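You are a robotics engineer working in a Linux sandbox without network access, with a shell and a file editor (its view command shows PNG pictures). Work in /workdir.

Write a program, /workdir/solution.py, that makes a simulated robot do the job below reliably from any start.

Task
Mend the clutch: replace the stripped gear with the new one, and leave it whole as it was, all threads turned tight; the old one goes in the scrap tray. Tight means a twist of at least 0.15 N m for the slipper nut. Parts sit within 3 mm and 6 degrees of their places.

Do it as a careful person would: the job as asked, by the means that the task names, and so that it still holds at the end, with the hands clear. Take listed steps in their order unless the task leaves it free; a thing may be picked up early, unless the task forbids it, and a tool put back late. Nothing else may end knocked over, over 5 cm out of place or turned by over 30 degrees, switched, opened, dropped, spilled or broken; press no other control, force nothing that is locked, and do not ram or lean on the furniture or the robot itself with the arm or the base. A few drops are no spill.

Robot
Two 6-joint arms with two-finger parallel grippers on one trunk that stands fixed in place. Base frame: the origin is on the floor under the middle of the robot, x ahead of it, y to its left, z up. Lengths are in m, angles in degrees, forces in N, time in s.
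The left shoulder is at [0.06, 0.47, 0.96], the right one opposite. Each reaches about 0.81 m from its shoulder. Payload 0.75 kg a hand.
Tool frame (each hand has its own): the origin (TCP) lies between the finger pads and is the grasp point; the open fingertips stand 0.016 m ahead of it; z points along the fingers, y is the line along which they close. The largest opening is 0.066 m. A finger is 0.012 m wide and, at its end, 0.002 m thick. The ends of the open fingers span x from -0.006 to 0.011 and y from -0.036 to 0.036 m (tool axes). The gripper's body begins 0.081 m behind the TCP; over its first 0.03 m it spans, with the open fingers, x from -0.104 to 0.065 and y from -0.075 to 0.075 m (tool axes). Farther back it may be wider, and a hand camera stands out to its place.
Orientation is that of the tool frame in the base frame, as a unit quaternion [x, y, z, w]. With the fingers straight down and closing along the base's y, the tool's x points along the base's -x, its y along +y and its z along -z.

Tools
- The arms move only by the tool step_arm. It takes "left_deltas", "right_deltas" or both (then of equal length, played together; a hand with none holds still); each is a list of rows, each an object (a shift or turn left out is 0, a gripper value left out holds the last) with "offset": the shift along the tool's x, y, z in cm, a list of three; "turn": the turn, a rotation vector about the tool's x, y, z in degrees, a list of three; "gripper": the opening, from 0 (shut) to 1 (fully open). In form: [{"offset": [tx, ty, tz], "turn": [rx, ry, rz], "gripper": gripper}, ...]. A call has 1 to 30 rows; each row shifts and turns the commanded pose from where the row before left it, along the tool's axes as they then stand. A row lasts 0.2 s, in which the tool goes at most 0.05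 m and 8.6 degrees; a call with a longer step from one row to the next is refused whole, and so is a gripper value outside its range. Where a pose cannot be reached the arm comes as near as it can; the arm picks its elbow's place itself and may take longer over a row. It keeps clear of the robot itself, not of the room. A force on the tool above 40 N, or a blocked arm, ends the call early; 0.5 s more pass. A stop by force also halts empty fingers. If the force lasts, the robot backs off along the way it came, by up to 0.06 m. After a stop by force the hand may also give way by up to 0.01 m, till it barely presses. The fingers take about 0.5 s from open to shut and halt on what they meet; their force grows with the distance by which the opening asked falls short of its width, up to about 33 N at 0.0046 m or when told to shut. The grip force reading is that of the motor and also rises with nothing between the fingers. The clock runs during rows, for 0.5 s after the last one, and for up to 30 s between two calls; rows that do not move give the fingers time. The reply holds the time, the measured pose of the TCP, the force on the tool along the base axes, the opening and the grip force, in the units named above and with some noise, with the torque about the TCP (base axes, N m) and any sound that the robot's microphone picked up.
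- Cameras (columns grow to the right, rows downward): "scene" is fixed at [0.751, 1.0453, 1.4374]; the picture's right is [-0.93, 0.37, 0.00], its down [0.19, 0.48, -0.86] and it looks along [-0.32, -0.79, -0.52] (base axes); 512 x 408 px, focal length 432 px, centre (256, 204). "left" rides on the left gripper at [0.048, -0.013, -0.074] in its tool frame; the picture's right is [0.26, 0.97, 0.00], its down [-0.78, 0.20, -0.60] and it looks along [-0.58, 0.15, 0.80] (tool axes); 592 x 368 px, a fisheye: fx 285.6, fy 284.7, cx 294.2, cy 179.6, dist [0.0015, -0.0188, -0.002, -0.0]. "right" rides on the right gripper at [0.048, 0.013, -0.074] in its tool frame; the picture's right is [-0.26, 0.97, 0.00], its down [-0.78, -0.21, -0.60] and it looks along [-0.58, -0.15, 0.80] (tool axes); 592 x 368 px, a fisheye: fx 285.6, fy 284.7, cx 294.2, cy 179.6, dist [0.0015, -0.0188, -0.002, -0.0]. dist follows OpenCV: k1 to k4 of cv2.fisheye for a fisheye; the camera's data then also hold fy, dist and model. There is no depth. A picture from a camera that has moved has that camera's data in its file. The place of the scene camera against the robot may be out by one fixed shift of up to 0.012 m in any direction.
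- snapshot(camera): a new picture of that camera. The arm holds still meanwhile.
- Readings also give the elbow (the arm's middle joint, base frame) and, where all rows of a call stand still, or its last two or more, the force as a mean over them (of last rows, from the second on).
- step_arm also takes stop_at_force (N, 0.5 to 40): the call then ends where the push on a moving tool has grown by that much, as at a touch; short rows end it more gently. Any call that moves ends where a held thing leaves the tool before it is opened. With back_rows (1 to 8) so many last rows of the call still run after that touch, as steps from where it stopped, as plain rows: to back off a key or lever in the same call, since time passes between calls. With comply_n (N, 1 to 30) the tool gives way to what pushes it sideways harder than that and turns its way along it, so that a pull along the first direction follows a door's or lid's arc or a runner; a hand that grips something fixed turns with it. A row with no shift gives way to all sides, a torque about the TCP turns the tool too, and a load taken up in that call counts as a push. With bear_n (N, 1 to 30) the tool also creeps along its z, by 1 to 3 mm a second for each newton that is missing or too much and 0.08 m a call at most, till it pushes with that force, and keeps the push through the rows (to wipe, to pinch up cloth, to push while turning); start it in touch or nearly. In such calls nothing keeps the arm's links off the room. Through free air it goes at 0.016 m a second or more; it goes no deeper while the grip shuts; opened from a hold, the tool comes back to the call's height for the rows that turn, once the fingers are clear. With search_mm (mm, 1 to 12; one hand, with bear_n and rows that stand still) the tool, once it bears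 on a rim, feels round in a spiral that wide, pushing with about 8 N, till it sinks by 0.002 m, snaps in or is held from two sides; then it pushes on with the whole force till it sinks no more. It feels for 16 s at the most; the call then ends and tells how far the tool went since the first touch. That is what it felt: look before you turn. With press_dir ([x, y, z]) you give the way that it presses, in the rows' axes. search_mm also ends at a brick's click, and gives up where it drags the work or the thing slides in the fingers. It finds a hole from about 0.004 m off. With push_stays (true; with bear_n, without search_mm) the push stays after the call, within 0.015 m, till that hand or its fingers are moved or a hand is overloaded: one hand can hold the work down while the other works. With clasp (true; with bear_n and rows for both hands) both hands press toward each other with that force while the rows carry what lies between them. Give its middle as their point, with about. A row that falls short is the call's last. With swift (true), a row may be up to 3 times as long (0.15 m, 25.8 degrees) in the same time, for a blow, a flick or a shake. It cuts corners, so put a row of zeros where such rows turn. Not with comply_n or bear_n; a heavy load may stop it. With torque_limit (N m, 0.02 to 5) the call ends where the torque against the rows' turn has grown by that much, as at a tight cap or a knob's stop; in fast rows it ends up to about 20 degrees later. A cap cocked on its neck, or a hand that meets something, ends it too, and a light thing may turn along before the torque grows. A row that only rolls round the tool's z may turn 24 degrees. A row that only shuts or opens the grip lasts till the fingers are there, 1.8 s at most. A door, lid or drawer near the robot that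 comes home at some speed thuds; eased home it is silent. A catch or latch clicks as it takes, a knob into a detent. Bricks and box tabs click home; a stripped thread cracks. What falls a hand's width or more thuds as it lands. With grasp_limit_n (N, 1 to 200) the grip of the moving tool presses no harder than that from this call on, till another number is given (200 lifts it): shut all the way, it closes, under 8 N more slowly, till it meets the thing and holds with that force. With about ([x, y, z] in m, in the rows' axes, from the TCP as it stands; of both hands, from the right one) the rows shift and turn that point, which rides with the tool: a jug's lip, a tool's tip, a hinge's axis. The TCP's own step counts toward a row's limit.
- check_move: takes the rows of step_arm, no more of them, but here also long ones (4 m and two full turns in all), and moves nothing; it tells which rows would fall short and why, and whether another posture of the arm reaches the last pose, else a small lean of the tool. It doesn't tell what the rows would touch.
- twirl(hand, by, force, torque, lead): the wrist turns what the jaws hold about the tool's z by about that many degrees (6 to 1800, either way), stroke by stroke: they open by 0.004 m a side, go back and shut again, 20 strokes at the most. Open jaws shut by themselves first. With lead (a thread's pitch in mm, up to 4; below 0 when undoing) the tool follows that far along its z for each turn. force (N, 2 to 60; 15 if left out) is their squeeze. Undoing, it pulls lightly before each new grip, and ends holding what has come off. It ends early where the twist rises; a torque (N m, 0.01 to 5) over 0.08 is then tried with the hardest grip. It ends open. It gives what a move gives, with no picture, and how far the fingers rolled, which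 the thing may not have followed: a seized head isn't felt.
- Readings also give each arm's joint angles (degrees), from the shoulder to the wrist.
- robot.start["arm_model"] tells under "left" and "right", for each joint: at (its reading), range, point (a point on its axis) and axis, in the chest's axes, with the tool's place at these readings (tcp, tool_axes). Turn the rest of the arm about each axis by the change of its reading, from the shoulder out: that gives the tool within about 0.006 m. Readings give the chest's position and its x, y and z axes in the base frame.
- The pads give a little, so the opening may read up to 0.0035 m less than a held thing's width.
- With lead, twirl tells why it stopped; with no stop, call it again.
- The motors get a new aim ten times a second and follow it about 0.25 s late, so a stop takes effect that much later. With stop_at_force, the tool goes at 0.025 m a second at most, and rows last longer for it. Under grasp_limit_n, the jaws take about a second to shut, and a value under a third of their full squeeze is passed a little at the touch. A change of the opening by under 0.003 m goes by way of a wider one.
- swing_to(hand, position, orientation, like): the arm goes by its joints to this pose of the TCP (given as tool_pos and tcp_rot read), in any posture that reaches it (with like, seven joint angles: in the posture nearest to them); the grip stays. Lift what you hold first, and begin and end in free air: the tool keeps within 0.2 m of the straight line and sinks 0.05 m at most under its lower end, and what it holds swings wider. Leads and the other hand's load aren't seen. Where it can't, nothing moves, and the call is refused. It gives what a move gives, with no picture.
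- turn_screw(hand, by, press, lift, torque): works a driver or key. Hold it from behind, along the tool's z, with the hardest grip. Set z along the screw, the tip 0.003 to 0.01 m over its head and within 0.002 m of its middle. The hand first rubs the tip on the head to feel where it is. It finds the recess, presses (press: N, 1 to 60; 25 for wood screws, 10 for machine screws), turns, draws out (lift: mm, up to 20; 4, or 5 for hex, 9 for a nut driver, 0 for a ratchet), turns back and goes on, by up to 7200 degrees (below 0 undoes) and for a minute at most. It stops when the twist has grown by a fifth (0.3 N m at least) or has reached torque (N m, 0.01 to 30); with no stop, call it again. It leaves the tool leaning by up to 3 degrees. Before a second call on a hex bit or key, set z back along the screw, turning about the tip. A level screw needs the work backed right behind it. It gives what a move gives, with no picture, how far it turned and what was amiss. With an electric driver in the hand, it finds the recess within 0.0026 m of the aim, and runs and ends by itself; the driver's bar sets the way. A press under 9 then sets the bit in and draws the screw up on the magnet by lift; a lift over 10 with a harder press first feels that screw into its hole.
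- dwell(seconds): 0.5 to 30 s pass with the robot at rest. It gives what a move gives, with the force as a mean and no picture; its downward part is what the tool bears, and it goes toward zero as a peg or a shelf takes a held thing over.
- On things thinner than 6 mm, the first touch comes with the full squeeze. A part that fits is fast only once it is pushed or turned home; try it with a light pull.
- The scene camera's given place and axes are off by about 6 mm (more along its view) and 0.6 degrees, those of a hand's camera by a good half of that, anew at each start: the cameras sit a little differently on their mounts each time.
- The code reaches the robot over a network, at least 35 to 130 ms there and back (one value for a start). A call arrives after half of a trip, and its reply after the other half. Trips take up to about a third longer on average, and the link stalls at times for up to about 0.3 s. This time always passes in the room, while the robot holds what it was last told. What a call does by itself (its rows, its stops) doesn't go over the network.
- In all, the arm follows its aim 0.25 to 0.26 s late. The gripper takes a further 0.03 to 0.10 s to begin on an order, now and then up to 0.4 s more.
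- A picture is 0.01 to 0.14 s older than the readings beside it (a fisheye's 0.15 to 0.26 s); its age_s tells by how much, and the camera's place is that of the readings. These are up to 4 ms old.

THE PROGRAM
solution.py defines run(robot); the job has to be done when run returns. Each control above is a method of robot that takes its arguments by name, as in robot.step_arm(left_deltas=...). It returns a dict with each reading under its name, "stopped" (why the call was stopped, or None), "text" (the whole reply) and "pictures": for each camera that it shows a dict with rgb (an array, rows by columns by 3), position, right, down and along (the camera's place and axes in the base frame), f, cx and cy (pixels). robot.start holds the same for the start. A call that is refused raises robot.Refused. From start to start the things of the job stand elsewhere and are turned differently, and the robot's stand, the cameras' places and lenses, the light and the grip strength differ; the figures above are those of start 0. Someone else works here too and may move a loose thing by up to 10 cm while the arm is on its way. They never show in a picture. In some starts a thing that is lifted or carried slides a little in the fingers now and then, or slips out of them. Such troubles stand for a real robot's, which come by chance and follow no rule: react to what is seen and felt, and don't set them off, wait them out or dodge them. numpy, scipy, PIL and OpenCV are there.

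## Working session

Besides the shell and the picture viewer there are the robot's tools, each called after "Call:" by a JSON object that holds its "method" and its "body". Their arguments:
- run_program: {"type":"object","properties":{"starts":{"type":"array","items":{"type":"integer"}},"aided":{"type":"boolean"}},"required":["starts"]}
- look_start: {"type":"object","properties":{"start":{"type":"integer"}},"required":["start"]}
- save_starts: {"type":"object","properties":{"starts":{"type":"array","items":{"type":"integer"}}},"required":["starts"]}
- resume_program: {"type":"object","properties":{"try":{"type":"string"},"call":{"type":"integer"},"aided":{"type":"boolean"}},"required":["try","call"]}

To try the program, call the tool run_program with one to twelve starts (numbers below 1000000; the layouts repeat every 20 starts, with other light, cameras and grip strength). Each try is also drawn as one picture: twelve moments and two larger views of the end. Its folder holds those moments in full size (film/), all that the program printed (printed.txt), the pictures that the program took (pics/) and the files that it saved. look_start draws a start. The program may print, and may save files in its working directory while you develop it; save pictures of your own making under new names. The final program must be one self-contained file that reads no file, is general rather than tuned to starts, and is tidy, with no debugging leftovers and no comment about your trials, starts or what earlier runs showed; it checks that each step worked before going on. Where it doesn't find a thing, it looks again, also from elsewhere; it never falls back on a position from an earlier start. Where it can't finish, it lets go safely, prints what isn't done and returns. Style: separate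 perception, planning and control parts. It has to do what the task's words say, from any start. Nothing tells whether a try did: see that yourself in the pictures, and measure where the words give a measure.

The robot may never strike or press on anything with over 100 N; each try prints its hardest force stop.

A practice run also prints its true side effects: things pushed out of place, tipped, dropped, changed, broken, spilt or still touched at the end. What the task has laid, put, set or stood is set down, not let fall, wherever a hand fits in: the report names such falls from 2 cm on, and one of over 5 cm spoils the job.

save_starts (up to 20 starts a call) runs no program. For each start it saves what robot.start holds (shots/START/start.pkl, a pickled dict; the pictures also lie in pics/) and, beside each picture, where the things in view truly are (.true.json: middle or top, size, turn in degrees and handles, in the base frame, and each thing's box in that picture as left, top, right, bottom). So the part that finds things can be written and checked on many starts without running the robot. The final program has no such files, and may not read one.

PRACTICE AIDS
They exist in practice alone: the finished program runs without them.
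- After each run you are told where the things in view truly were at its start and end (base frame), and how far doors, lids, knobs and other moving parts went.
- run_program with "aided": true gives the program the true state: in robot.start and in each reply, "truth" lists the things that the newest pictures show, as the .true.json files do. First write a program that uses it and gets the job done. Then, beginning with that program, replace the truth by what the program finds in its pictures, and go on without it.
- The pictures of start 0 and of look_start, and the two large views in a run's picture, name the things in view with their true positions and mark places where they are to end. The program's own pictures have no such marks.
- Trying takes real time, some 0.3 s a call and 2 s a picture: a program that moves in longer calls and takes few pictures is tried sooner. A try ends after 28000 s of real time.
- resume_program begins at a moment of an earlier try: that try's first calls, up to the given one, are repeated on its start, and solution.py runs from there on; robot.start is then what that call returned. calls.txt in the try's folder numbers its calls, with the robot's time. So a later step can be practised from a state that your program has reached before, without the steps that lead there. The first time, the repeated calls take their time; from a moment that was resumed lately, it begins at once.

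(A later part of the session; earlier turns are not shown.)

```bash
cd /workdir && cat src/c_perception.py
```

```text
# ======================================================================
# Perception
# ======================================================================

Marks = namedtuple("Marks", "points pixels normals noise")
Marks.__doc__ = "Model points, each seen on a line through a pixel, with that line's normal."
Fit = namedtuple("Fit", "view pose doubt support")
Fit.__doc__ = "A pose fitted in a view, its covariance and the share of marks that bear it out."

SURE = 0.68                                     # support from which a fit is believed
UNCALIBRATED_SPREAD = (30, 30, 25, 5, 5, 15)
STANDING_SPREAD = (10, 10, 0.7, 0.1, 0.1, 10)
TRACKING_SPREAD = (1, 1, 0.5, 0.1, 0.1, 2)
LYING_SPREAD = (5, 5, 0.1, 0.1, 0.1, 0.1)


def joined(groups):
    return Marks(*(np.concatenate(column) for column in zip(*groups)))


def ramp(values, low, high):
    return np.clip((values - low) / (high - low), 0, 1)


class View:
    """A picture of a hand camera, with the arm's posture when it was taken."""

    def __init__(self, picture, linkage, joints, opening):
        self.rgb = np.asarray(picture["rgb"], np.float32)
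        self.grey = self.rgb.mean(axis=2)
        self.hsv = cv2.split(cv2.cvtColor(cv2.blur(self.rgb, (3, 3)), cv2.COLOR_RGB2HSV))
        self.colours = {}
        self.slopes = np.gradient(16 * np.sqrt(cv2.GaussianBlur(self.rgb, (0, 0), 0.7) + 8), axis=(1, 0))
        self.focal = np.array([picture["f"], picture["fy"]])
        self.centre = np.array([picture["cx"], picture["cy"]])
        self.lens = np.append(np.asarray(picture["dist"], float)[::-1], 1.0)
        self.linkage, self.joints, self.opening = linkage, joints, opening
        self.held = None    # the fit of the part in the fingers
        self.place()

    def place(self):
        """Work out where the camera stood, by the arm's present calibration."""
        self.tool = self.linkage.tool(self.joints)
        self.eye = self.tool @ self.linkage.mount
        self.open = np.zeros(self.grey.shape, np.float32)
        cv2.circle(self.open, np.int32(self.centre), int(self.focal[0]), 1.0, -1)
        self.open = cv2.erode(self.open, np.ones((5, 5)), borderValue=0)
        for side in (-1, 1):
            self.hide(carry(self.tool, self.finger(np.vstack([FINGER_OUTLINE, FINGER_ROOT]), side)))

    def hide(self, corners):
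        """Leave out what lies behind a convex body."""
        chords = line(corners[:, None], corners[None], 6).reshape(-1, 3)
        hull = cv2.convexHull(np.int32(np.round(self.project(chords))))
        cv2.fillConvexPoly(self.open, hull, 0.0)
        cv2.polylines(self.open, [hull], True, 0.0, 4)

    def finger(self, points, side):
        return (points + (0, self.opening / 2, 0)) * (1, side, 1)

    def project(self, points):
        rays = (np.asarray(points, float) - self.eye[:3, 3]) @ self.eye[:3, :3]
        across = np.maximum(length(rays[..., :2]), 1e-9)
        angle = np.minimum(np.arctan2(across, rays[..., 2]), 1.5)
        scale = angle * np.polyval(self.lens, angle ** 2) / across
        return rays[..., :2] * scale[..., None] * self.focal + self.centre

    @staticmethod
    def pick(image, pixels, method=cv2.INTER_LINEAR):
        """Values of an image at any array of pixels."""
        flat = np.float32(pixels).reshape(-1, 2)
        rows = np.resize(flat, (len(flat) // 512 + 1, 512, 2))
        values = cv2.remap(image, rows, None, method).reshape(-1, *image.shape[2:])
        return values[:len(flat)].reshape(pixels.shape[:-1] + image.shape[2:])

    def at(self, image, points):
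        return self.pick(image, self.project(points))

    def sees(self, points, pose=np.eye(4), discs=()):
        """Which points of a frame are in the picture, behind no finger and none of its level discs."""
        seen = self.at(self.open, carry(pose, points)) > 0.5
        sight = carry(inverse(pose), self.eye[:3, 3]) - points
        for x, y, z, radius in discs:
            share = (z - points[..., 2]) / sight[..., 2]
            crossing = points[..., :2] + sight[..., :2] * share[..., None]
            seen &= (share < 0.002) | (length(crossing - (x, y)) > radius)
        return seen

    def likeness(self, colour):
        """How well each pixel matches a named colour, from 0 to 1."""
        hue, tint, light = self.hsv

        def near(middle, width):
            return ramp(np.abs(wrapped(hue - middle)), width + 6, width)

        rules = {
            "wood": lambda: near(44, 13) * ramp(tint + np.maximum(light - 210, 0) / 300, 0.47, 0.57) * ramp(light, 70, 100),
            "grey": lambda: ramp(tint, 0.42, 0.3),
            "orange": lambda: near(22, 8) * ramp(tint, 0.3, 0.45) * ramp(light, 90, 130),
            "red": lambda: near(0, 12) * ramp(tint, 0.35, 0.5) * ramp(light, 30, 50),
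            "blue": lambda: near(212, 25) * ramp(tint, 0.15, 0.3),
            "white": lambda: ramp(tint, 0.42, 0.32) * ramp(light, 100, 140),
            "black": lambda: ramp(light * (0.6 + tint), 125, 90),
            "tan": lambda: near(34, 14) * ramp(tint, 0.66, 0.56) * ramp(tint, 0.12, 0.22),
            "brass": lambda: near(42, 18) * ramp(tint, 0.15, 0.3) * ramp(light, 50, 80),
        }
        if colour not in self.colours:
            self.colours[colour] = np.float32(rules[colour]())
        return self.colours[colour]


def part_discs(part, pose, margin=0.0):
    """The end faces of a part's cylinders as (x, y, z, radius)."""
    return [(*carry(pose, (0, 0, z)), radius + margin) for radius, *ends in part.discs for z in ends]


def seek_edges(view, image, pose, points, tangents, reach, least, noise):
    """Find, across each model edge, where the image falls most steeply going outward.

    Tangents run anticlockwise as the camera sees them.  In a colour image any change counts.
    """
    pixels = view.project(carry(pose, points))
    along = unit(view.project(carry(pose, points + 0.1 * unit(tangents))) - pixels)
    normals = along[:, ::-1] * (-1, 1)
    steps = np.arange(-reach - 1, reach + 1.1, 0.5)
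    probes = pixels[:, None] + normals[:, None] * steps[:, None]
    profile = sum(view.pick(image, probes + aside * along[:, None], cv2.INTER_CUBIC)
                  for aside in (-1, 0, 1)) / 3
    fall = profile[:, :-2] - profile[:, 2:]
    fall = length(fall) if fall.ndim == 3 else fall
    rows, best = np.arange(len(points)), 1 + fall[:, 1:-1].argmax(axis=1)
    before, peak, after = (fall[rows, best + k] for k in (-1, 0, 1))
    found = (peak > least) & (peak >= np.maximum(before, after))
    offset = steps[best + 1] + 0.25 * (after - before) / np.maximum(2 * peak - before - after, 1e-6)
    pixels = pixels + normals * offset[:, None]
    return Marks(points[found], pixels[found], normals[found], np.full(found.sum(), noise))


def seek_screws(view, pose, screws, reach):
    """Find the dark sockets of bright screw heads, within `reach` mm of where they belong."""
    groups = [Marks(np.zeros((0, 3)), np.zeros((0, 2)), np.zeros((0, 2)), np.zeros(0))]
    for screw in screws:
        spots = screw + grid(reach, 0.125)
        socket = view.pick(view.grey, view.project(carry(pose, spots)), cv2.INTER_CUBIC)
        head = view.at(view.grey, carry(pose, spots[:, :, None] + circle(1.9, count=12)))
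        score = cv2.GaussianBlur(np.sort(head)[..., :8].mean(axis=2) - socket, (0, 0), 2.5)
        best = np.unravel_index(score.argmax(), score.shape)
        if score[best] > 3 and 0 < min(best) and max(best) < len(score) - 1:
            pixel = view.project(carry(pose, spots[best]))
            noise = 0.2 + 2.0 / score[best]
            groups.append(Marks(np.array([screw] * 2), np.array([pixel] * 2), np.eye(2), np.full(2, noise)))
    return joined(groups)


def misses(view, pose, marks):
    return np.sum((view.project(carry(pose, marks.points)) - marks.pixels) * marks.normals, axis=1)


def fit_pose(view, marks, pose, expected, spread):
    """Robustly fit a pose to marks; `spread` tells how far it may lie from the expected one."""
    pull = np.diag(1.0 / np.asarray(spread, float))
    for leniency in (8, 4, 2, 2, 2):
        miss = misses(view, pose, marks)
        slopes = np.stack([misses(view, pose @ twist(0.01 * axis), marks) - miss for axis in np.eye(6)], 1)
        weights = 1 / np.hypot(marks.noise, miss / leniency)
        system = np.vstack([100 * slopes * weights[:, None], pull])
        errors = np.concatenate([miss * weights, pull @ untwist(inverse(expected) @ pose)])
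        pose = pose @ twist(np.linalg.lstsq(system, -errors, rcond=None)[0])
    return pose, np.linalg.inv(system.T @ system)


def hits(view, pose, marks):
    return np.sum(np.abs(misses(view, pose, marks)) < 1.0)


def polygon_edges(corners, count, closed=True):
    """Points and tangents along the sides of a polygon, short of its corners."""
    sides = list(zip(corners, np.roll(corners, -1, axis=0)))[:None if closed else -1]
    points = np.vstack([line(first, last, count + 2)[1:-1] for first, last in sides])
    return points, np.repeat([last - first for first, last in sides], count, axis=0)


def peaks(score, count, apart):
    """Indices of the highest maxima of a map that lie `apart` cells from each other."""
    score = np.array(score, np.float32)
    for _ in range(count):
        row, column = np.unravel_index(score.argmax(), score.shape)
        yield row, column
        cv2.circle(score, (int(column), int(row)), int(apart), -1e9, -1)


def fit_fingers(view):
    """Fit the tool frame to the outline of the two dark fingers."""
    outlines = [polygon_edges(view.finger(FINGER_OUTLINE, side)[::side], 12, closed=False) for side in (-1, 1)]
    points, tangents = (np.vstack(column) for column in zip(*outlines))
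    points, tangents = points[length(tangents) > 5], tangents[length(tangents) > 5]
    points, tangents = carry(shift(*-view.linkage.given_mount[:3, 3]), points), tangents
    expected = pose = view.tool @ shift(*view.linkage.given_mount[:3, 3])
    dark = ramp(view.grey, 75, 35)
    for image, reach, least in ((dark, 24, 0.2), (dark, 12, 0.2), (dark, 5, 0.2), (-view.grey, 2.5, 15)):
        marks = seek_edges(view, image, pose, points, tangents, reach, least, 0.5)
        pose, doubt = fit_pose(view, marks, pose, expected, (8, 8, 8, 1, 1, 1))
    view.debug = (marks, pose)
    return Fit(view, pose, doubt, hits(view, pose, marks) / len(points))


def fit_gearbox(view, expected, spread, stack, hiding=(), reaches=(6, 3), screws_needed=2):
    """Refine the gearbox's pose from its base outline, its screws and the parts on its shaft."""
    pose = expected
    points, tangents = polygon_edges(BASE_CORNERS, 20)
    paleness = view.rgb[..., 2] / (view.rgb[..., 0] + 20)
    discs = [*GEARBOX_DISCS, *hiding]
    for part in stack:
        discs += part_discs(part, shift(z=part.seat), 1.0)
    for reach in (*reaches, None):
        seen = view.sees(points, pose, discs)
        if reach:
            groups = [seek_edges(view, paleness, pose, points[seen], tangents[seen], reach, 0.04, 1.0)]
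        else:
            groups = [seek_edges(view, view.rgb, pose, points[seen], tangents[seen], 1.5, 8, 0.7),
                      seek_screws(view, pose, SCREWS[view.sees(SCREWS, pose, discs)], 2.0)]
        if PLATE in stack:
            rim = circle(PLATE.radius, PLATE.seat + PLATE.discs[0][2])
            rim = rim[view.sees(rim, pose, discs)]
            blue = view.rgb[..., 2] - view.rgb[..., 0]
            groups.append(seek_edges(view, blue, pose, rim, np.cross((0, 0, 1), rim), reach or 2, 10, 1.5))
        if NUT in stack and not reach:
            bore = circle(NUT.bore, SHAFT_TOP, 12)
            bore = bore[view.sees(bore, pose)]
            groups.append(seek_edges(view, -view.grey, pose, bore, np.cross((0, 0, 1), bore), 2.5, 8, 0.5))
        pose, doubt = fit_pose(view, joined(groups), pose, expected, spread)
    view.debug = (joined(groups), pose, groups)
    enough = hits(view, pose, groups[1]) >= 2 * screws_needed
    return Fit(view, pose, doubt, enough * hits(view, pose, groups[0]) / max(seen.sum(), 20))


def find_rectangles(view, colour, half, height, step):
    """The best places for a coloured rectangle on the wood, each with a score of at most 1."""
    spots = grid(440, step, height) + (*view.eye[:2, 3], 0)
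    seen = np.float32(view.sees(spots))
    within = (view.at(view.likeness(colour), spots) - 0.5) * seen
    around = (view.at(view.likeness("wood"), spots) * seen - 2 * within - 0.5 * seen) / 3
    yaws, scores = np.arange(0, 180, 6), []
    for yaw in yaws:
        outside = (np.abs(carry(turn(z=-yaw), grid(100, step))[..., :2]) - half).max(axis=2)
        inner, outer = np.float32(np.abs(outside + 8) < 8), np.float32(np.abs(outside - 8) < 8)
        scores.append(cv2.filter2D(within, -1, inner / inner.sum()) + cv2.filter2D(around, -1, outer / outer.sum()))
    best, turned = np.max(scores, axis=0), yaws[np.argmax(scores, axis=0)]
    return [(shift(*spots[cell]) @ turn(z=turned[cell]), best[cell]) for cell in peaks(best, 3, 50 / step)]


def find_tray(view):
    """Pose of the red scrap tray, if the picture shows enough of its outline."""
    pose = guess = levelled(find_rectangles(view, "red", TRAY_HALF, TRAY_RIM / 2, 4.0)[0][0])
    rim, tangents = polygon_edges(TRAY_CORNERS, 12)
    redness = view.rgb[..., 0] / (view.rgb[..., 1] + 10)
    for image, reach in ((view.likeness("red"), 14), (view.likeness("red"), 6), (np.minimum(redness, 2.5), 3)):
        facing = np.cross(tangents, carry(inverse(pose), view.eye[:3, 3]) - rim)[:, 2:] < 0
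        points = np.where(facing, rim * (0.95, 0.95, 0), rim)
        seen = view.sees(points, pose)
        marks = seek_edges(view, image, pose, points[seen], tangents[seen], reach, 0.15, 1.0)
        pose, doubt = fit_pose(view, marks, pose, guess, (15, 15, 0.1, 0.1, 0.1, 10))
    support = np.sum(np.abs(misses(view, pose, marks)) < 2.0) / max(seen.sum(), 18)
    view.dbg = (support, seen.sum(), np.trace(doubt[:2, :2]), pose)
    return pose if support > SURE and np.trace(doubt[:2, :2]) < 1 else None


def find_gearbox(view, stack, spread, like=None):
    """Search a picture for the grey base with its orange motor plate, turned about `like`; a pose or None."""
    middle, half = BASE_CORNERS.mean(axis=0), np.ptp(BASE_CORNERS, axis=0)[:2] / 2
    tests = [(view.likeness("orange"), MOTOR_PLATE), (view.likeness("black"), HOUSING)]
    tests += [(2 * view.likeness(part.colour), circle(0.8 * part.radius, part.seat + part.discs[0][2]))
              for part in (NEW_GEAR, PLATE) if part in stack]
    best, best_score = None, 0.2 * sum(image.max() for image, _ in tests)
    for rectangle, _ in find_rectangles(view, "grey", half, middle[2], 4.0):
        for yaw in range(0, 360, 90):
            guess = rectangle @ turn(z=yaw) @ shift(*-middle)
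            if like is not None and abs(wrapped(heading(guess) - heading(like))) > 45:
                continue
            fit = fit_gearbox(view, guess, spread, stack, reaches=(12, 6, 3), screws_needed=0)
            score = fit.support * sum(view.at(image, carry(fit.pose, points)).mean() for image, points in tests)
            if fit.support > 0.65 and score > best_score:
                best, best_score = fit.pose, score
                view.dbg = (fit.support, score)
    return best


def part_outline(view, part, pose):
    """Points and tangents of the edges that a part shows to the camera: its rims, and its bore."""
    eye = carry(inverse(pose), view.eye[:3, 3])
    aside = unit(np.cross((0, 0, 1), eye))
    points, tangents = [], []
    for radius, bottom, top in part.discs:
        for z, in_sight in ((bottom, eye[2] < bottom), (top, eye[2] > top)):
            rim = circle(radius, z, 20 + 2 * int(radius))
            rim = rim[in_sight | (rim[:, :2] @ eye[:2] > radius ** 2)]
            points.append(rim)
            tangents.append(np.cross((0, 0, 1), rim))
        for side in (-radius * aside, radius * aside):
            points.append(line(side + (0, 0, bottom), side + (0, 0, top), 5)[1:-1])
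            tangents.append(np.tile((0, 0, 1), (3, 1)))
    bore = circle(part.bore, part.height if eye[2] > part.height / 2 else 0, 20)
    edges = [(np.vstack(points), np.vstack(tangents)), (bore, np.cross((0, 0, 1), bore))]
    discs = part_discs(part, np.eye(4), -0.3)
    return [(points[seen], tangents[seen]) for points, tangents in edges
            for seen in [view.sees(points, pose, discs)]]


def part_surface(view, part, pose):
    """Points on those faces of a part that look toward the camera."""
    eye = carry(inverse(pose), view.eye[:3, 3])
    points = []
    for radius, bottom, top in part.discs:
        wall = circle(radius - 1, (bottom + top) / 2)
        points.append(wall[wall[:, :2] @ eye[:2] > 0.5 * radius * length(eye[:2])])
        points += [circle(part.bore + share * (radius - part.bore), top if eye[2] > top else bottom, 12)
                   for share in (0.4, 0.7)]
    points = np.vstack(points)
    return points[view.sees(points, pose)]


def part_evidence(view, part, pose, moves):
    """Colour, rim and bore evidence, each from 0 to 1, for a part shifted by each of the moves."""
    surface = carry(pose, part_surface(view, part, pose))
    scores = [view.at(view.likeness(part.colour), surface + moves[:, None]).sum(axis=1) / max(len(surface), 15)]
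    for (points, tangents), usual in zip(part_outline(view, part, pose), (25, 15)):
        along = unit(view.project(carry(pose, points + 0.1 * unit(tangents))) - view.project(carry(pose, points)))
        pixels = view.project(carry(pose, points) + moves[:, None])
        du, dv = (view.pick(slope, pixels) for slope in view.slopes)
        across = length(dv * along[:, :1] - du * along[:, 1:])
        scores.append((across ** 2 / (across ** 2 + 6.0 ** 2)).sum(axis=1) / max(len(points), usual))
    return np.stack(scores, axis=1)


def fit_part(view, part, expected, spread, slack):
    """Fit a part that lies within `slack` mm, as the camera sees it, of where it is expected."""
    moves = grid(slack, 0.5).reshape(-1, 3)
    pose = shift(*moves[part_evidence(view, part, expected, moves).sum(axis=1).argmax()]) @ expected
    scale = view.focal[0] / length(view.eye[:3, 3] - pose[:3, 3])
    for _ in range(3):
        rims, bore = part_outline(view, part, pose)
        rough = part.teeth * scale
        marks = joined([seek_edges(view, view.rgb, pose, *rims, 2 + round(rough), 5, 0.8 + rough),
                        seek_edges(view, view.rgb, pose, *bore, 2, 5, 0.6)])
        pose, doubt = fit_pose(view, marks, pose, expected, spread)
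    evidence = part_evidence(view, part, pose, np.zeros((1, 3)))[0]
    view.debug = (marks, pose, evidence)
    return Fit(view, pose, doubt, np.prod(evidence) ** (1 / 3))


def part_candidates(view, part, around, radius):
    """Places within a radius where the picture has a patch of the part's size and colour."""
    step = 1.5
    spots = grid(radius + 40, step, part.discs[0][2]) + (*around, 0)
    seen = np.float32(view.sees(spots))
    distance = length(grid(part.radius + 8, step))

    def mean_within(image, inner, outer):
        ring = np.float32((distance >= inner) & (distance <= outer))
        return cv2.filter2D(view.at(image, spots) * seen, -1, ring / ring.sum())

    colour = view.likeness(part.colour)
    score = mean_within(colour, part.bore, part.radius)
    if part.colour in ("brass", "tan"):
        face, hole = mean_within(view.grey, part.bore + 1, 8), mean_within(view.grey, 0, part.bore - 1)
        score *= (face - hole) / (face + 20)
    else:
        score -= mean_within(colour, part.radius + 3, part.radius + 8)
    score *= seen * (length(spots[..., :2] - around) < radius)
    return [spots[cell][:2] for cell in peaks(score, 4, part.radius / step) if score[cell] > 0.12]


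def find_part(view, part, around, radius, floor):
    """Fits, the best first, of a part that lies within a radius of a point; `floor` gives the height there."""
    fits = [fit_part(view, part, shift(*spot, floor(spot)), LYING_SPREAD, 4 + floor(spot) / 2)
            for spot in part_candidates(view, part, around, radius)]
    return sorted((fit for fit in fits if fit.support > SURE), key=lambda fit: -fit.support)


def fit_on_shaft(view, part, place, rise=0.2):
    """Fit a part whose underside is at a place on the shaft, give or take `rise`."""
    play = 0.1 + (part.bore - SHAFT_RADIUS) / 2
    return fit_part(view, part, shift(*place), (play, play, rise, 0.5, 0.5, 0.1), 1)


def fit_held(view, part, in_hand):
    """Fit the part in the fingers, which was taken at a pose in the tool frame."""
    return fit_part(view, part, view.tool @ in_hand, (2, 0.3, 0.3, 0.5, 1.0, 0.1), 3)


def calibrate(linkage, gearbox_fits, finger_fits):
    """Find the joint offsets and the camera mount with which all views of an arm agree.

    Also returns the gearbox's pose and, for each view of it, how far it disagrees.
    """
    floor = np.diag([0.1, 0.1, 0.1, 0.05, 0.05, 0.05]) ** 2

    def condensed(fit):
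        return inverse(fit.pose) @ fit.view.eye, np.linalg.cholesky(np.linalg.inv(fit.doubt + floor)).T

    boxes = [(fit.view.joints, *condensed(fit)) for fit in gearbox_fits]
    fingers = [condensed(fit) for fit in finger_fits]
    guess, given = gearbox_fits[0].pose, linkage.given_mount
    level = levelled(guess)
    spread = np.array([1, 1, 1, 4, 4, 4] + [4, 4, 4, 0.7, 0.7, 0.7] + [50, 50, 50, 0.7, 0.7, 20])

    def errors(values):
        mount, box = given @ twist(values[6:12]), level @ twist(values[12:])
        rows = [weight @ untwist(seen @ inverse(linkage.base @ linkage.chain(joints + values[:6])[0] @ mount) @ box)
                for joints, seen, weight in boxes]
        rows += [weight @ untwist(seen @ inverse(mount) @ shift(*given[:3, 3])) / np.sqrt(len(fingers))
                 for seen, weight in fingers]
        return np.concatenate(rows + [values / spread])

    result = least_squares(errors, np.zeros(18), method="lm")
    result = least_squares(errors, result.x, loss="soft_l1", f_scale=2.0, max_nfev=10)
    disagreement = length(result.fun[:6 * len(boxes)].reshape(-1, 6))
    return result.x[:6], given @ twist(result.x[6:12]), level @ twist(result.x[12:]), disagreement
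```

```bash
cd /workdir && cat src/d_planning.py src/e_control.py
```

```text
# ======================================================================
# Planning
# ======================================================================

SHAFT, BENCH, TRAY = "on the shaft", "on the bench", "in the scrap tray"
HOVER = 35.0            # height over a grasp from which the hand takes its last look
TRAVEL_HEIGHT = 155.0   # tool height at which what it holds clears the shaft
LOOKOUT_HEIGHT = 300.0  # tool height at which the hand clears all that stands on the bench
LEANS = (0, 10, 20, 30)
SECOND_LEG = 50.0       # cost of setting a part down on its way, as against the hand's room in mm
SECOND_ARM = 25.0

Hold = namedtuple("Hold", "linkage lean")
Hold.__doc__ = "Which arm carries a part, and how far its hand leans."
Leg = namedtuple("Leg", "hold place")
Leg.__doc__ = "A hold, and the place where it sets the part down (None: on the shaft)."


def jaw_opening(part):
    return min(part.width + 12, WIDEST)


def grasp_pose(part, place, yaw, lean=0.0):
    """Tool pose for a part that stands at a place."""
    height = part.grip_height + 4 * np.sin(np.radians(abs(lean)))
    return shift(*place) @ shift(z=height) @ downward(yaw, lean) @ shift(*-FINGERTIP)


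def viewpoint(linkage, target, distance, spin=0.0, lean=0.0, slant=0.0):
    """A tool pose from which the camera has the target in front of the fingers."""
    sight = linkage.mount[:3, 3] + distance * unit(linkage.mount[:3, 2] + (0, 0, 0.5))
    for lean in range(int(lean), 41, 5):
        tool = (shift(*target) @ downward(bearing(linkage.outward(target)), lean)
                @ turn(x=slant) @ turn(z=-spin) @ shift(*-sight))
        tool[2, 3] = max(tool[2, 3], TRAVEL_HEIGHT)
        if linkage.stretch(tool) < 0.97:
            break
    return linkage.drawn_in(tool)


def resting_pose(linkage):
    """High up before the arm's own shoulder, clear of the work."""
    shoulder = -linkage.outward(np.zeros(2))
    yaw = -30 * np.sign(shoulder[1])
    return shift(*shoulder, LOOKOUT_HEIGHT + 20) @ turn(z=yaw) @ shift(x=230) @ downward()


def signed_distance(region, speck):
    """Distance in cells to a region's border, positive inside; holes up to `speck` cells are ignored."""
    region = cv2.morphologyEx(np.uint8(region), cv2.MORPH_CLOSE,
                              cv2.getStructuringElement(cv2.MORPH_ELLIPSE, (speck, speck)))
    return cv2.distanceTransform(region, cv2.DIST_L2, 5) - cv2.distanceTransform(1 - region, cv2.DIST_L2, 5)


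def lack(wanted, values):
    return np.maximum(wanted - values, 0)


class Bench:
    """What is known to lie where, and the choices that follow from it."""

    CELL, HALF = 5.0, 500.0

    def __init__(self, gearbox, worker, helper):
        self.gearbox, self.tray = gearbox, None
        self.stack = [OLD_GEAR, *CLAMPING_PARTS]
        self.loose = {}
        self.holds = [Hold(linkage, lean) for linkage in (worker, helper) for lean in LEANS]
        self.upright_hold = self.holds[0]
        self.cells = grid(self.HALF, self.CELL) + (*gearbox[:2, 3], 0)
        self.votes = np.zeros(self.cells.shape[:2])
        self.room = self.headroom = np.zeros(self.votes.shape, np.float32)

    def shaft(self, height=0.0):
        return carry(self.gearbox, (0, 0, height))

    def shaft_yaw(self):
        """The upright hand's yaw at the shaft: its fingers close across the line to the pinion."""
        yaw = heading(self.gearbox) - 10
        spin = wrapped(yaw - bearing(self.upright_hold.linkage.outward(self.shaft())))
        return yaw if abs(spin) < 120 else yaw + 180

    def above_shaft(self, height):
        """Tool pose with the fingertips at a height over the shaft's tip."""
        return shift(*self.shaft(SHAFT_TOP + height)) @ downward(self.shaft_yaw()) @ shift(*-FINGERTIP)

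    def in_tray(self, points, margin=0.0):
        if self.tray is None:
            return np.zeros(np.shape(points)[:-1], bool)
        return np.abs(carry(inverse(self.tray), points)[..., :2]).max(axis=-1) < TRAY_HALF + margin

    def on_base(self, points, margin=0.0):
        local = carry(inverse(self.gearbox), points)[..., :2]
        return np.all((local > BASE_CORNERS[0, :2] - margin) & (local < BASE_CORNERS[2, :2] + margin), axis=-1)

    def floor(self, place):
        """Height of what a part at this place rests on."""
        point = np.array([*place[:2], 0])
        return TRAY_FLOOR if self.in_tray(point) else BASE_CORNERS[0, 2] if self.on_base(point) else 0.0

    def whereabouts(self, part):
        if part in self.loose:
            return TRAY if self.in_tray(self.loose[part][:3, 3], -20) else BENCH
        return SHAFT if part in self.stack else None

    def is_vacant(self, part, place):
        """Whether a part can be at a place without being in another one."""
        return all(length((place - pose[:3, 3])[:2]) > max(part.radius, other.radius)
                   for other, pose in self.loose.items() if other != part)

    def map_wood(self, view):
        """Add the bare wood that a view shows.

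        `room` is the distance from all that is not bench.  `headroom` leaves the front edge out
        of account: it is the distance from the other things on the bench, which may be tall.
        """
        steep = length(self.cells[..., :2] - view.eye[:2, 3]) < 2 * view.eye[2, 3]
        seen = steep & view.sees(self.cells, discs=[disc for disc in self.obstacles(None) if disc[3] > 5])
        self.votes += seen * (view.at(view.likeness("wood"), self.cells) - 0.35)
        free = (self.votes > 0) | self.on_base(self.cells, 15) | self.in_tray(self.cells, 15)
        for part, pose in self.loose.items():
            free |= length(self.cells - pose[:3, 3]) < part.radius + 10
        front = np.percentile(self.cells[free][:, 0], 10)
        self.room = self.CELL * signed_distance(free, 7)
        self.headroom = self.CELL * signed_distance(free | (self.cells[..., 0] < front), 17)

    def on_map(self, chart, points):
        return View.pick(chart, (points[..., :2] - self.cells[0, 0, :2]) / self.CELL)

    def obstacles(self, but):
        """The things of the job as upright cylinders (x, y, top, radius)."""
        def placed(pose, points, radii):
            return np.column_stack([carry(pose, points), np.broadcast_to(radii, len(points))])

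        found = [placed(self.gearbox, GEARBOX_DISCS[:, :3], GEARBOX_DISCS[:, 3]),
                 placed(self.gearbox, polygon_edges(BASE_CORNERS, 12)[0], 2.0),
                 placed(self.gearbox, [(0, 0, SHAFT_TOP)], RETAINER.radius)]
        if but not in self.stack:
            found.append(placed(self.gearbox, [(0, 0, PLATE.seat)], OLD_GEAR.radius))
        if self.tray is not None:
            found.append(placed(self.tray, polygon_edges(TRAY_CORNERS * (0.96, 0.96, 1), 10)[0], 2.0))
        found += [placed(pose, [(0, 0, part.height)], part.radius)
                  for part, pose in self.loose.items() if part != but]
        return np.vstack(found)

    def lookout(self, linkage, target, spin=0.0):
        """The closest view of a target that keeps the hand off the other things on the bench."""
        tool = viewpoint(linkage, target, 260, spin)
        if self.on_map(self.headroom, tool[:3, 3]) > length(HAND_BODY[:, :2]).max():
            return tool
        return viewpoint(linkage, target, 1.4 * LOOKOUT_HEIGHT, spin)

    def grasps(self, part, places, hold):
        """For each place, the cost of the roomiest grasp of a part there, and the hand's yaw."""
        obstacles, linkage = self.obstacles(part), hold.linkage
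        finger = np.vstack([FINGER_OUTLINE, polygon_edges(FINGER_OUTLINE, 1, closed=False)[0], FINGER_ROOT])
        finger = finger + (0, jaw_opening(part) / 2, 0)
        hand = np.vstack([finger, finger * (1, -1, 1), HAND_BODY])
        yaws = np.arange(-180, 180, 12)
        costs = np.full((len(yaws), len(places)), np.inf)
        for row, yaw in zip(costs, yaws):
            tool = grasp_pose(part, np.zeros(3), yaw, hold.lean)
            spin = np.abs(wrapped(yaw - bearing(linkage.outward(places).T)))
            stretch = linkage.stretch(shift(z=HOVER) @ tool, places)
            able = (spin < (60 if hold.lean else 135)) & (stretch < 0.97) & (stretch > 0.02 * hold.lean)
            if not able.any():
                continue
            points = places[able, None] + carry(tool, hand)
            gaps = np.full(points.shape[:2], np.inf)
            for x, y, top, radius in obstacles:
                beside = np.hypot(points[..., 0] - x, points[..., 1] - y) - radius
                gaps = np.minimum(gaps, np.maximum(beside, points[..., 2] - top))
            gaps = (gaps - 0.05 * (FINGERTIP[2] - hand[:, 2])).min(axis=1)
            crowding = lack(20 + 0.25 * np.minimum(points[..., 2], 100), self.on_map(self.headroom, points)).max(axis=1)
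            row[able] = np.where(gaps > 1, 3 * lack(8, gaps) + crowding + 0.04 * spin[able] + 0.3 * hold.lean, np.inf)
        return costs.min(axis=0), yaws[costs.argmin(axis=0)]

    def grasp(self, part, place, hold):
        """The roomiest tool pose for a part at a place."""
        (cost,), (yaw,) = self.grasps(part, place[None], hold)
        if np.isinf(cost):
            raise Mishap(f"the hand has no room round the {part.name}")
        return grasp_pose(part, place, yaw, hold.lean)

    def leeway(self, part, spots):
        """How much room a part has at each spot, beyond what it and the fingers need."""
        obstacles = self.obstacles(part)
        gaps = (length(spots[..., None, :2] - obstacles[:, :2]) - obstacles[:, 3]).min(axis=-1)
        leeway = np.minimum(gaps, self.on_map(self.room, spots) - 5) - part.radius - 12
        return np.where(self.in_tray(spots) | self.on_base(spots), -np.inf, leeway)

    def next_leg(self, part, goal, held_by=None):
        """The first leg of the cheapest way to take a part to its goal."""
        def costs_at(places):
            return np.array([self.grasps(part, places, hold)[0] for hold in self.holds])

        def only(holds):
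            return np.array([[0 if hold in holds else np.inf] for hold in self.holds])

        helping = only(self.holds[:len(LEANS)]) > 0
        if held_by:
            taking = only([held_by])
        elif part in self.stack:
            taking = only([self.upright_hold]) if goal == BENCH else np.where(
                helping, np.inf, costs_at(self.shaft(part.seat)[None]))
        else:
            taking = costs_at(self.loose[part][None, :3, 3]) + SECOND_ARM * helping
        place = carry(self.tray, (0, 0, TRAY_FLOOR)) if goal == TRAY else None
        putting = costs_at(place[None]) + SECOND_ARM * helping if goal == TRAY else only([self.upright_hold])
        direct = taking + putting + (np.inf if goal == BENCH else 0)
        if direct.min() < taking.min() + putting.min() + SECOND_LEG:
            return Leg(self.holds[direct.argmin()], place)

        spots = self.cells[::3, ::3][self.room[::3, ::3] > 0]
        spots = spots[self.leeway(part, spots) > 5]
        stopping = costs_at(spots)
        onward = (stopping + putting).min(axis=0)
        last_shoulder = length(self.holds[putting.argmin()].linkage.outward(spots))
        onward = np.where(np.isinf(onward), putting.min() + 3 * SECOND_LEG + 0.5 * last_shoulder, onward)
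        bother = 0.5 * lack(20, self.leeway(part, spots)) + 0.03 * length(spots - self.shaft())
        if goal == BENCH:
            bother += 0.1 * lack(250, length(spots - self.tray[:3, 3]))
        total = taking + stopping + onward + bother + SECOND_LEG
        if np.isinf(min(total.min(initial=np.inf), direct.min())):
            raise Mishap(f"no hand has a way to put the {part.name} {goal}")
        if direct.min() <= total.min(initial=np.inf):
            return Leg(self.holds[direct.argmin()], place)
        hold, spot = np.unravel_index(total.argmin(), total.shape)
        return Leg(self.holds[hold], spots[spot])


# ======================================================================
# Control
# ======================================================================

GENTLE, FIRM = 25, 200  # limits of the grip force; FIRM is all that the hand has


class Arm:
    """Moves one soft-jointed arm to true poses in the bench frame."""

    def __init__(self, robot, side):
        self.robot, self.side = robot, side
        self.linkage = Linkage(robot.start, side)
        self.bias = np.zeros(6)                                 # how far each joint rests off its aim
        self.slack = np.array([0.3, 0.6, 0.5, 0.25, 0.2, 0.3])  # how far friction makes it trail
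        self.held = None
        self.note(robot.start)
        self.command = self.linkage.chain(self.joints)[0]

    @property
    def tool(self):
        return self.linkage.tool(self.joints)

    def note(self, reply):
        self.joints = self.linkage.read(reply)
        self.opening = 1000 * reply[self.side + "_opening"]
        self.torque = reply[self.side + "_wrist_torque"][2]

    def has_lost(self):
        """Whether the fingers no longer stand at the width of the part that they took."""
        return self.held is not None and abs(self.opening - self.held.width) > 3

    def play(self, steps, opening=None, **options):
        """Send tool-frame steps as rows; returns why the robot stopped, if it did."""
        rows = [{"offset": (step[:3] / 10).tolist(), "turn": step[3:].tolist()} for step in steps]
        if opening is not None:
            rows[0]["gripper"] = float(opening / WIDEST)
        stopped = None
        for first in range(0, len(rows), 30):
            try:
                reply = self.robot.step_arm(**{self.side + "_deltas": rows[first:first + 30]}, **options)
            except self.robot.Refused as refusal:
                raise Mishap(f"a move was refused: {refusal}") from refusal
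            self.note(reply)
            stopped = reply["stopped"]
            if stopped:
                self.command = self.linkage.chain(self.joints)[0]
                break
            for step in steps[first:first + 30]:
                self.command = self.command @ twist(step)
        return stopped

    def glide(self, goal, pace=35.0, pause=0, extra=0.0, opening=None):
        """Go straight to a pose, aiming each joint beyond it by its friction."""
        target = self.linkage.joints_for(goal, self.joints)
        travel = target - self.joints
        first = self.linkage.solve(self.command, self.joints)
        last = target + self.bias + extra + np.clip(2 * travel, -self.slack, self.slack)
        start, end = self.command[:3, 3], self.linkage.chain(last)[0][:3, 3]
        count = int(length(end - start) / pace) + 1
        while True:
            poses = [self.linkage.chain(joints)[0] for joints in line(first, last, count + 1)[1:]]
            for pose, point in zip(poses, line(start, end, count + 1)[1:]):
                pose[:3, 3] = point
            steps = [untwist(inverse(a) @ b) for a, b in zip([self.command] + poses, poses)]
            turning = max(length(step[3:]) for step in steps)
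            if turning < 8:
                break
            count = int(count * turning / 8) + 1
        stopped = self.play(steps + [np.zeros(6)] * pause, opening)
        if self.has_lost():
            raise Mishap(f"the {self.held.name} has left the fingers")
        if stopped:
            raise Mishap(f"the {self.side} arm stopped: {stopped}")
        return travel, target - self.joints

    def move(self, goal, pace=35.0, pause=0, opening=None):
        """Glide through free air, and learn the joints' friction from where they stop."""
        travel, short = self.glide(goal, pace, pause, opening=opening)
        lesson = 0.2 * np.clip(short, -1, 1) * (np.abs(travel) > 1)
        self.bias = self.bias + lesson
        self.slack = np.clip(self.slack + 0.5 * lesson * np.sign(travel), 0.1, 1.2)

    def settle(self, goal, tolerance=0.4):
        """Nudge the tool till it stands at a pose."""
        extra = np.zeros(6)
        for attempt in range(20):
            gap = self.linkage.gap(goal @ shift(*FINGERTIP), self.tool @ shift(*FINGERTIP))
            if max(length(gap[:2]), abs(gap[2]) / 1.5, length(gap[3:]) / 4) < tolerance * (1 + attempt / 15):
                return
            extra = 0.9 * extra + 0.3 * self.glide(goal, 5.0, extra=extra)[1]
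        raise Mishap(f"the {self.side} hand stays {length(gap[:3]):.1f} mm off its goal")

    def rise(self, height):
        """Go straight up to a tool height, and draw in where the arm is too short for that."""
        for level, pace in ((min(height, self.tool[2, 3] + HOVER), 10.0), (height, 35.0)):
            if level > self.tool[2, 3] + 3:
                self.move(self.linkage.drawn_in(shift(z=level - self.tool[2, 3]) @ self.tool), pace)

    def travel(self, goal, opening=None):
        """Go to a pose; unless it is near at hand, rise first, cross over and come down on it."""
        gap = self.linkage.gap(goal, self.tool)
        if length(gap[:2]) > 15 or length(gap[3:]) > 20:
            height = max(TRAVEL_HEIGHT, goal[2, 3] - 25, self.tool[2, 3] - 25)
            self.rise(height)
            if goal[2, 3] < height - 3:
                self.move(self.linkage.drawn_in(shift(z=height - goal[2, 3]) @ goal), opening=opening)
        self.move(goal, 25.0, pause=2, opening=opening)

    def rest(self):
        pose = resting_pose(self.linkage)
        if length(self.tool[:3, 3] - pose[:3, 3]) > 50:
            self.travel(pose)

    def feel(self, goal, beyond=10.0, step=2.5):
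        """Go up or down to a pose, and beyond, till something resists; returns how far short of it."""
        sense = np.sign(self.tool[2, 3] - goal[2, 3])
        short = sense * (self.tool[2, 3] - goal[2, 3])
        for aim in np.arange(short - step, -beyond - step, -step):
            self.glide(shift(z=sense * aim) @ goal, 3.0)
            before, short = short, sense * (self.tool[2, 3] - goal[2, 3])
            if short - aim > 1.8 * step and before - short < 0.3 * step:
                self.glide(shift(z=sense * short) @ goal, 5.0)
                break
        return short

    def roll(self, angle, sink=0.0):
        """Roll about the tool's z, clockwise as seen from above."""
        count = int(abs(angle) / 22) + 1
        self.play([np.array([0, 0, sink, 0, 0, angle]) / count] * count)

    def idle_torque(self):
        """What the wrist's torque reads while the empty hand rolls clockwise."""
        readings = []
        for _ in range(8):
            self.roll(6)
            readings.append(self.torque)
        return np.median(readings)

    def wait(self, rows=3, opening=None, **options):
        self.play([np.zeros(6)] * rows, opening, **options)

    def open(self, opening):
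        self.held = None
        self.wait(3, opening)

    def grip(self, part, force=GENTLE):
        self.wait(4, 0.0, grasp_limit_n=force)
        if abs(self.opening - part.width) > 2.5:
            found = self.opening
            self.open(max(jaw_opening(part), min(found + 8, WIDEST)))
            raise Mishap(f"the fingers closed to {found:.0f} mm, which is not the {part.name}'s width")
        self.held = part

    def view(self):
        picture = self.robot.snapshot(camera=self.side)["pictures"][self.side]
        return View(picture, self.linkage, self.joints, self.opening)
```

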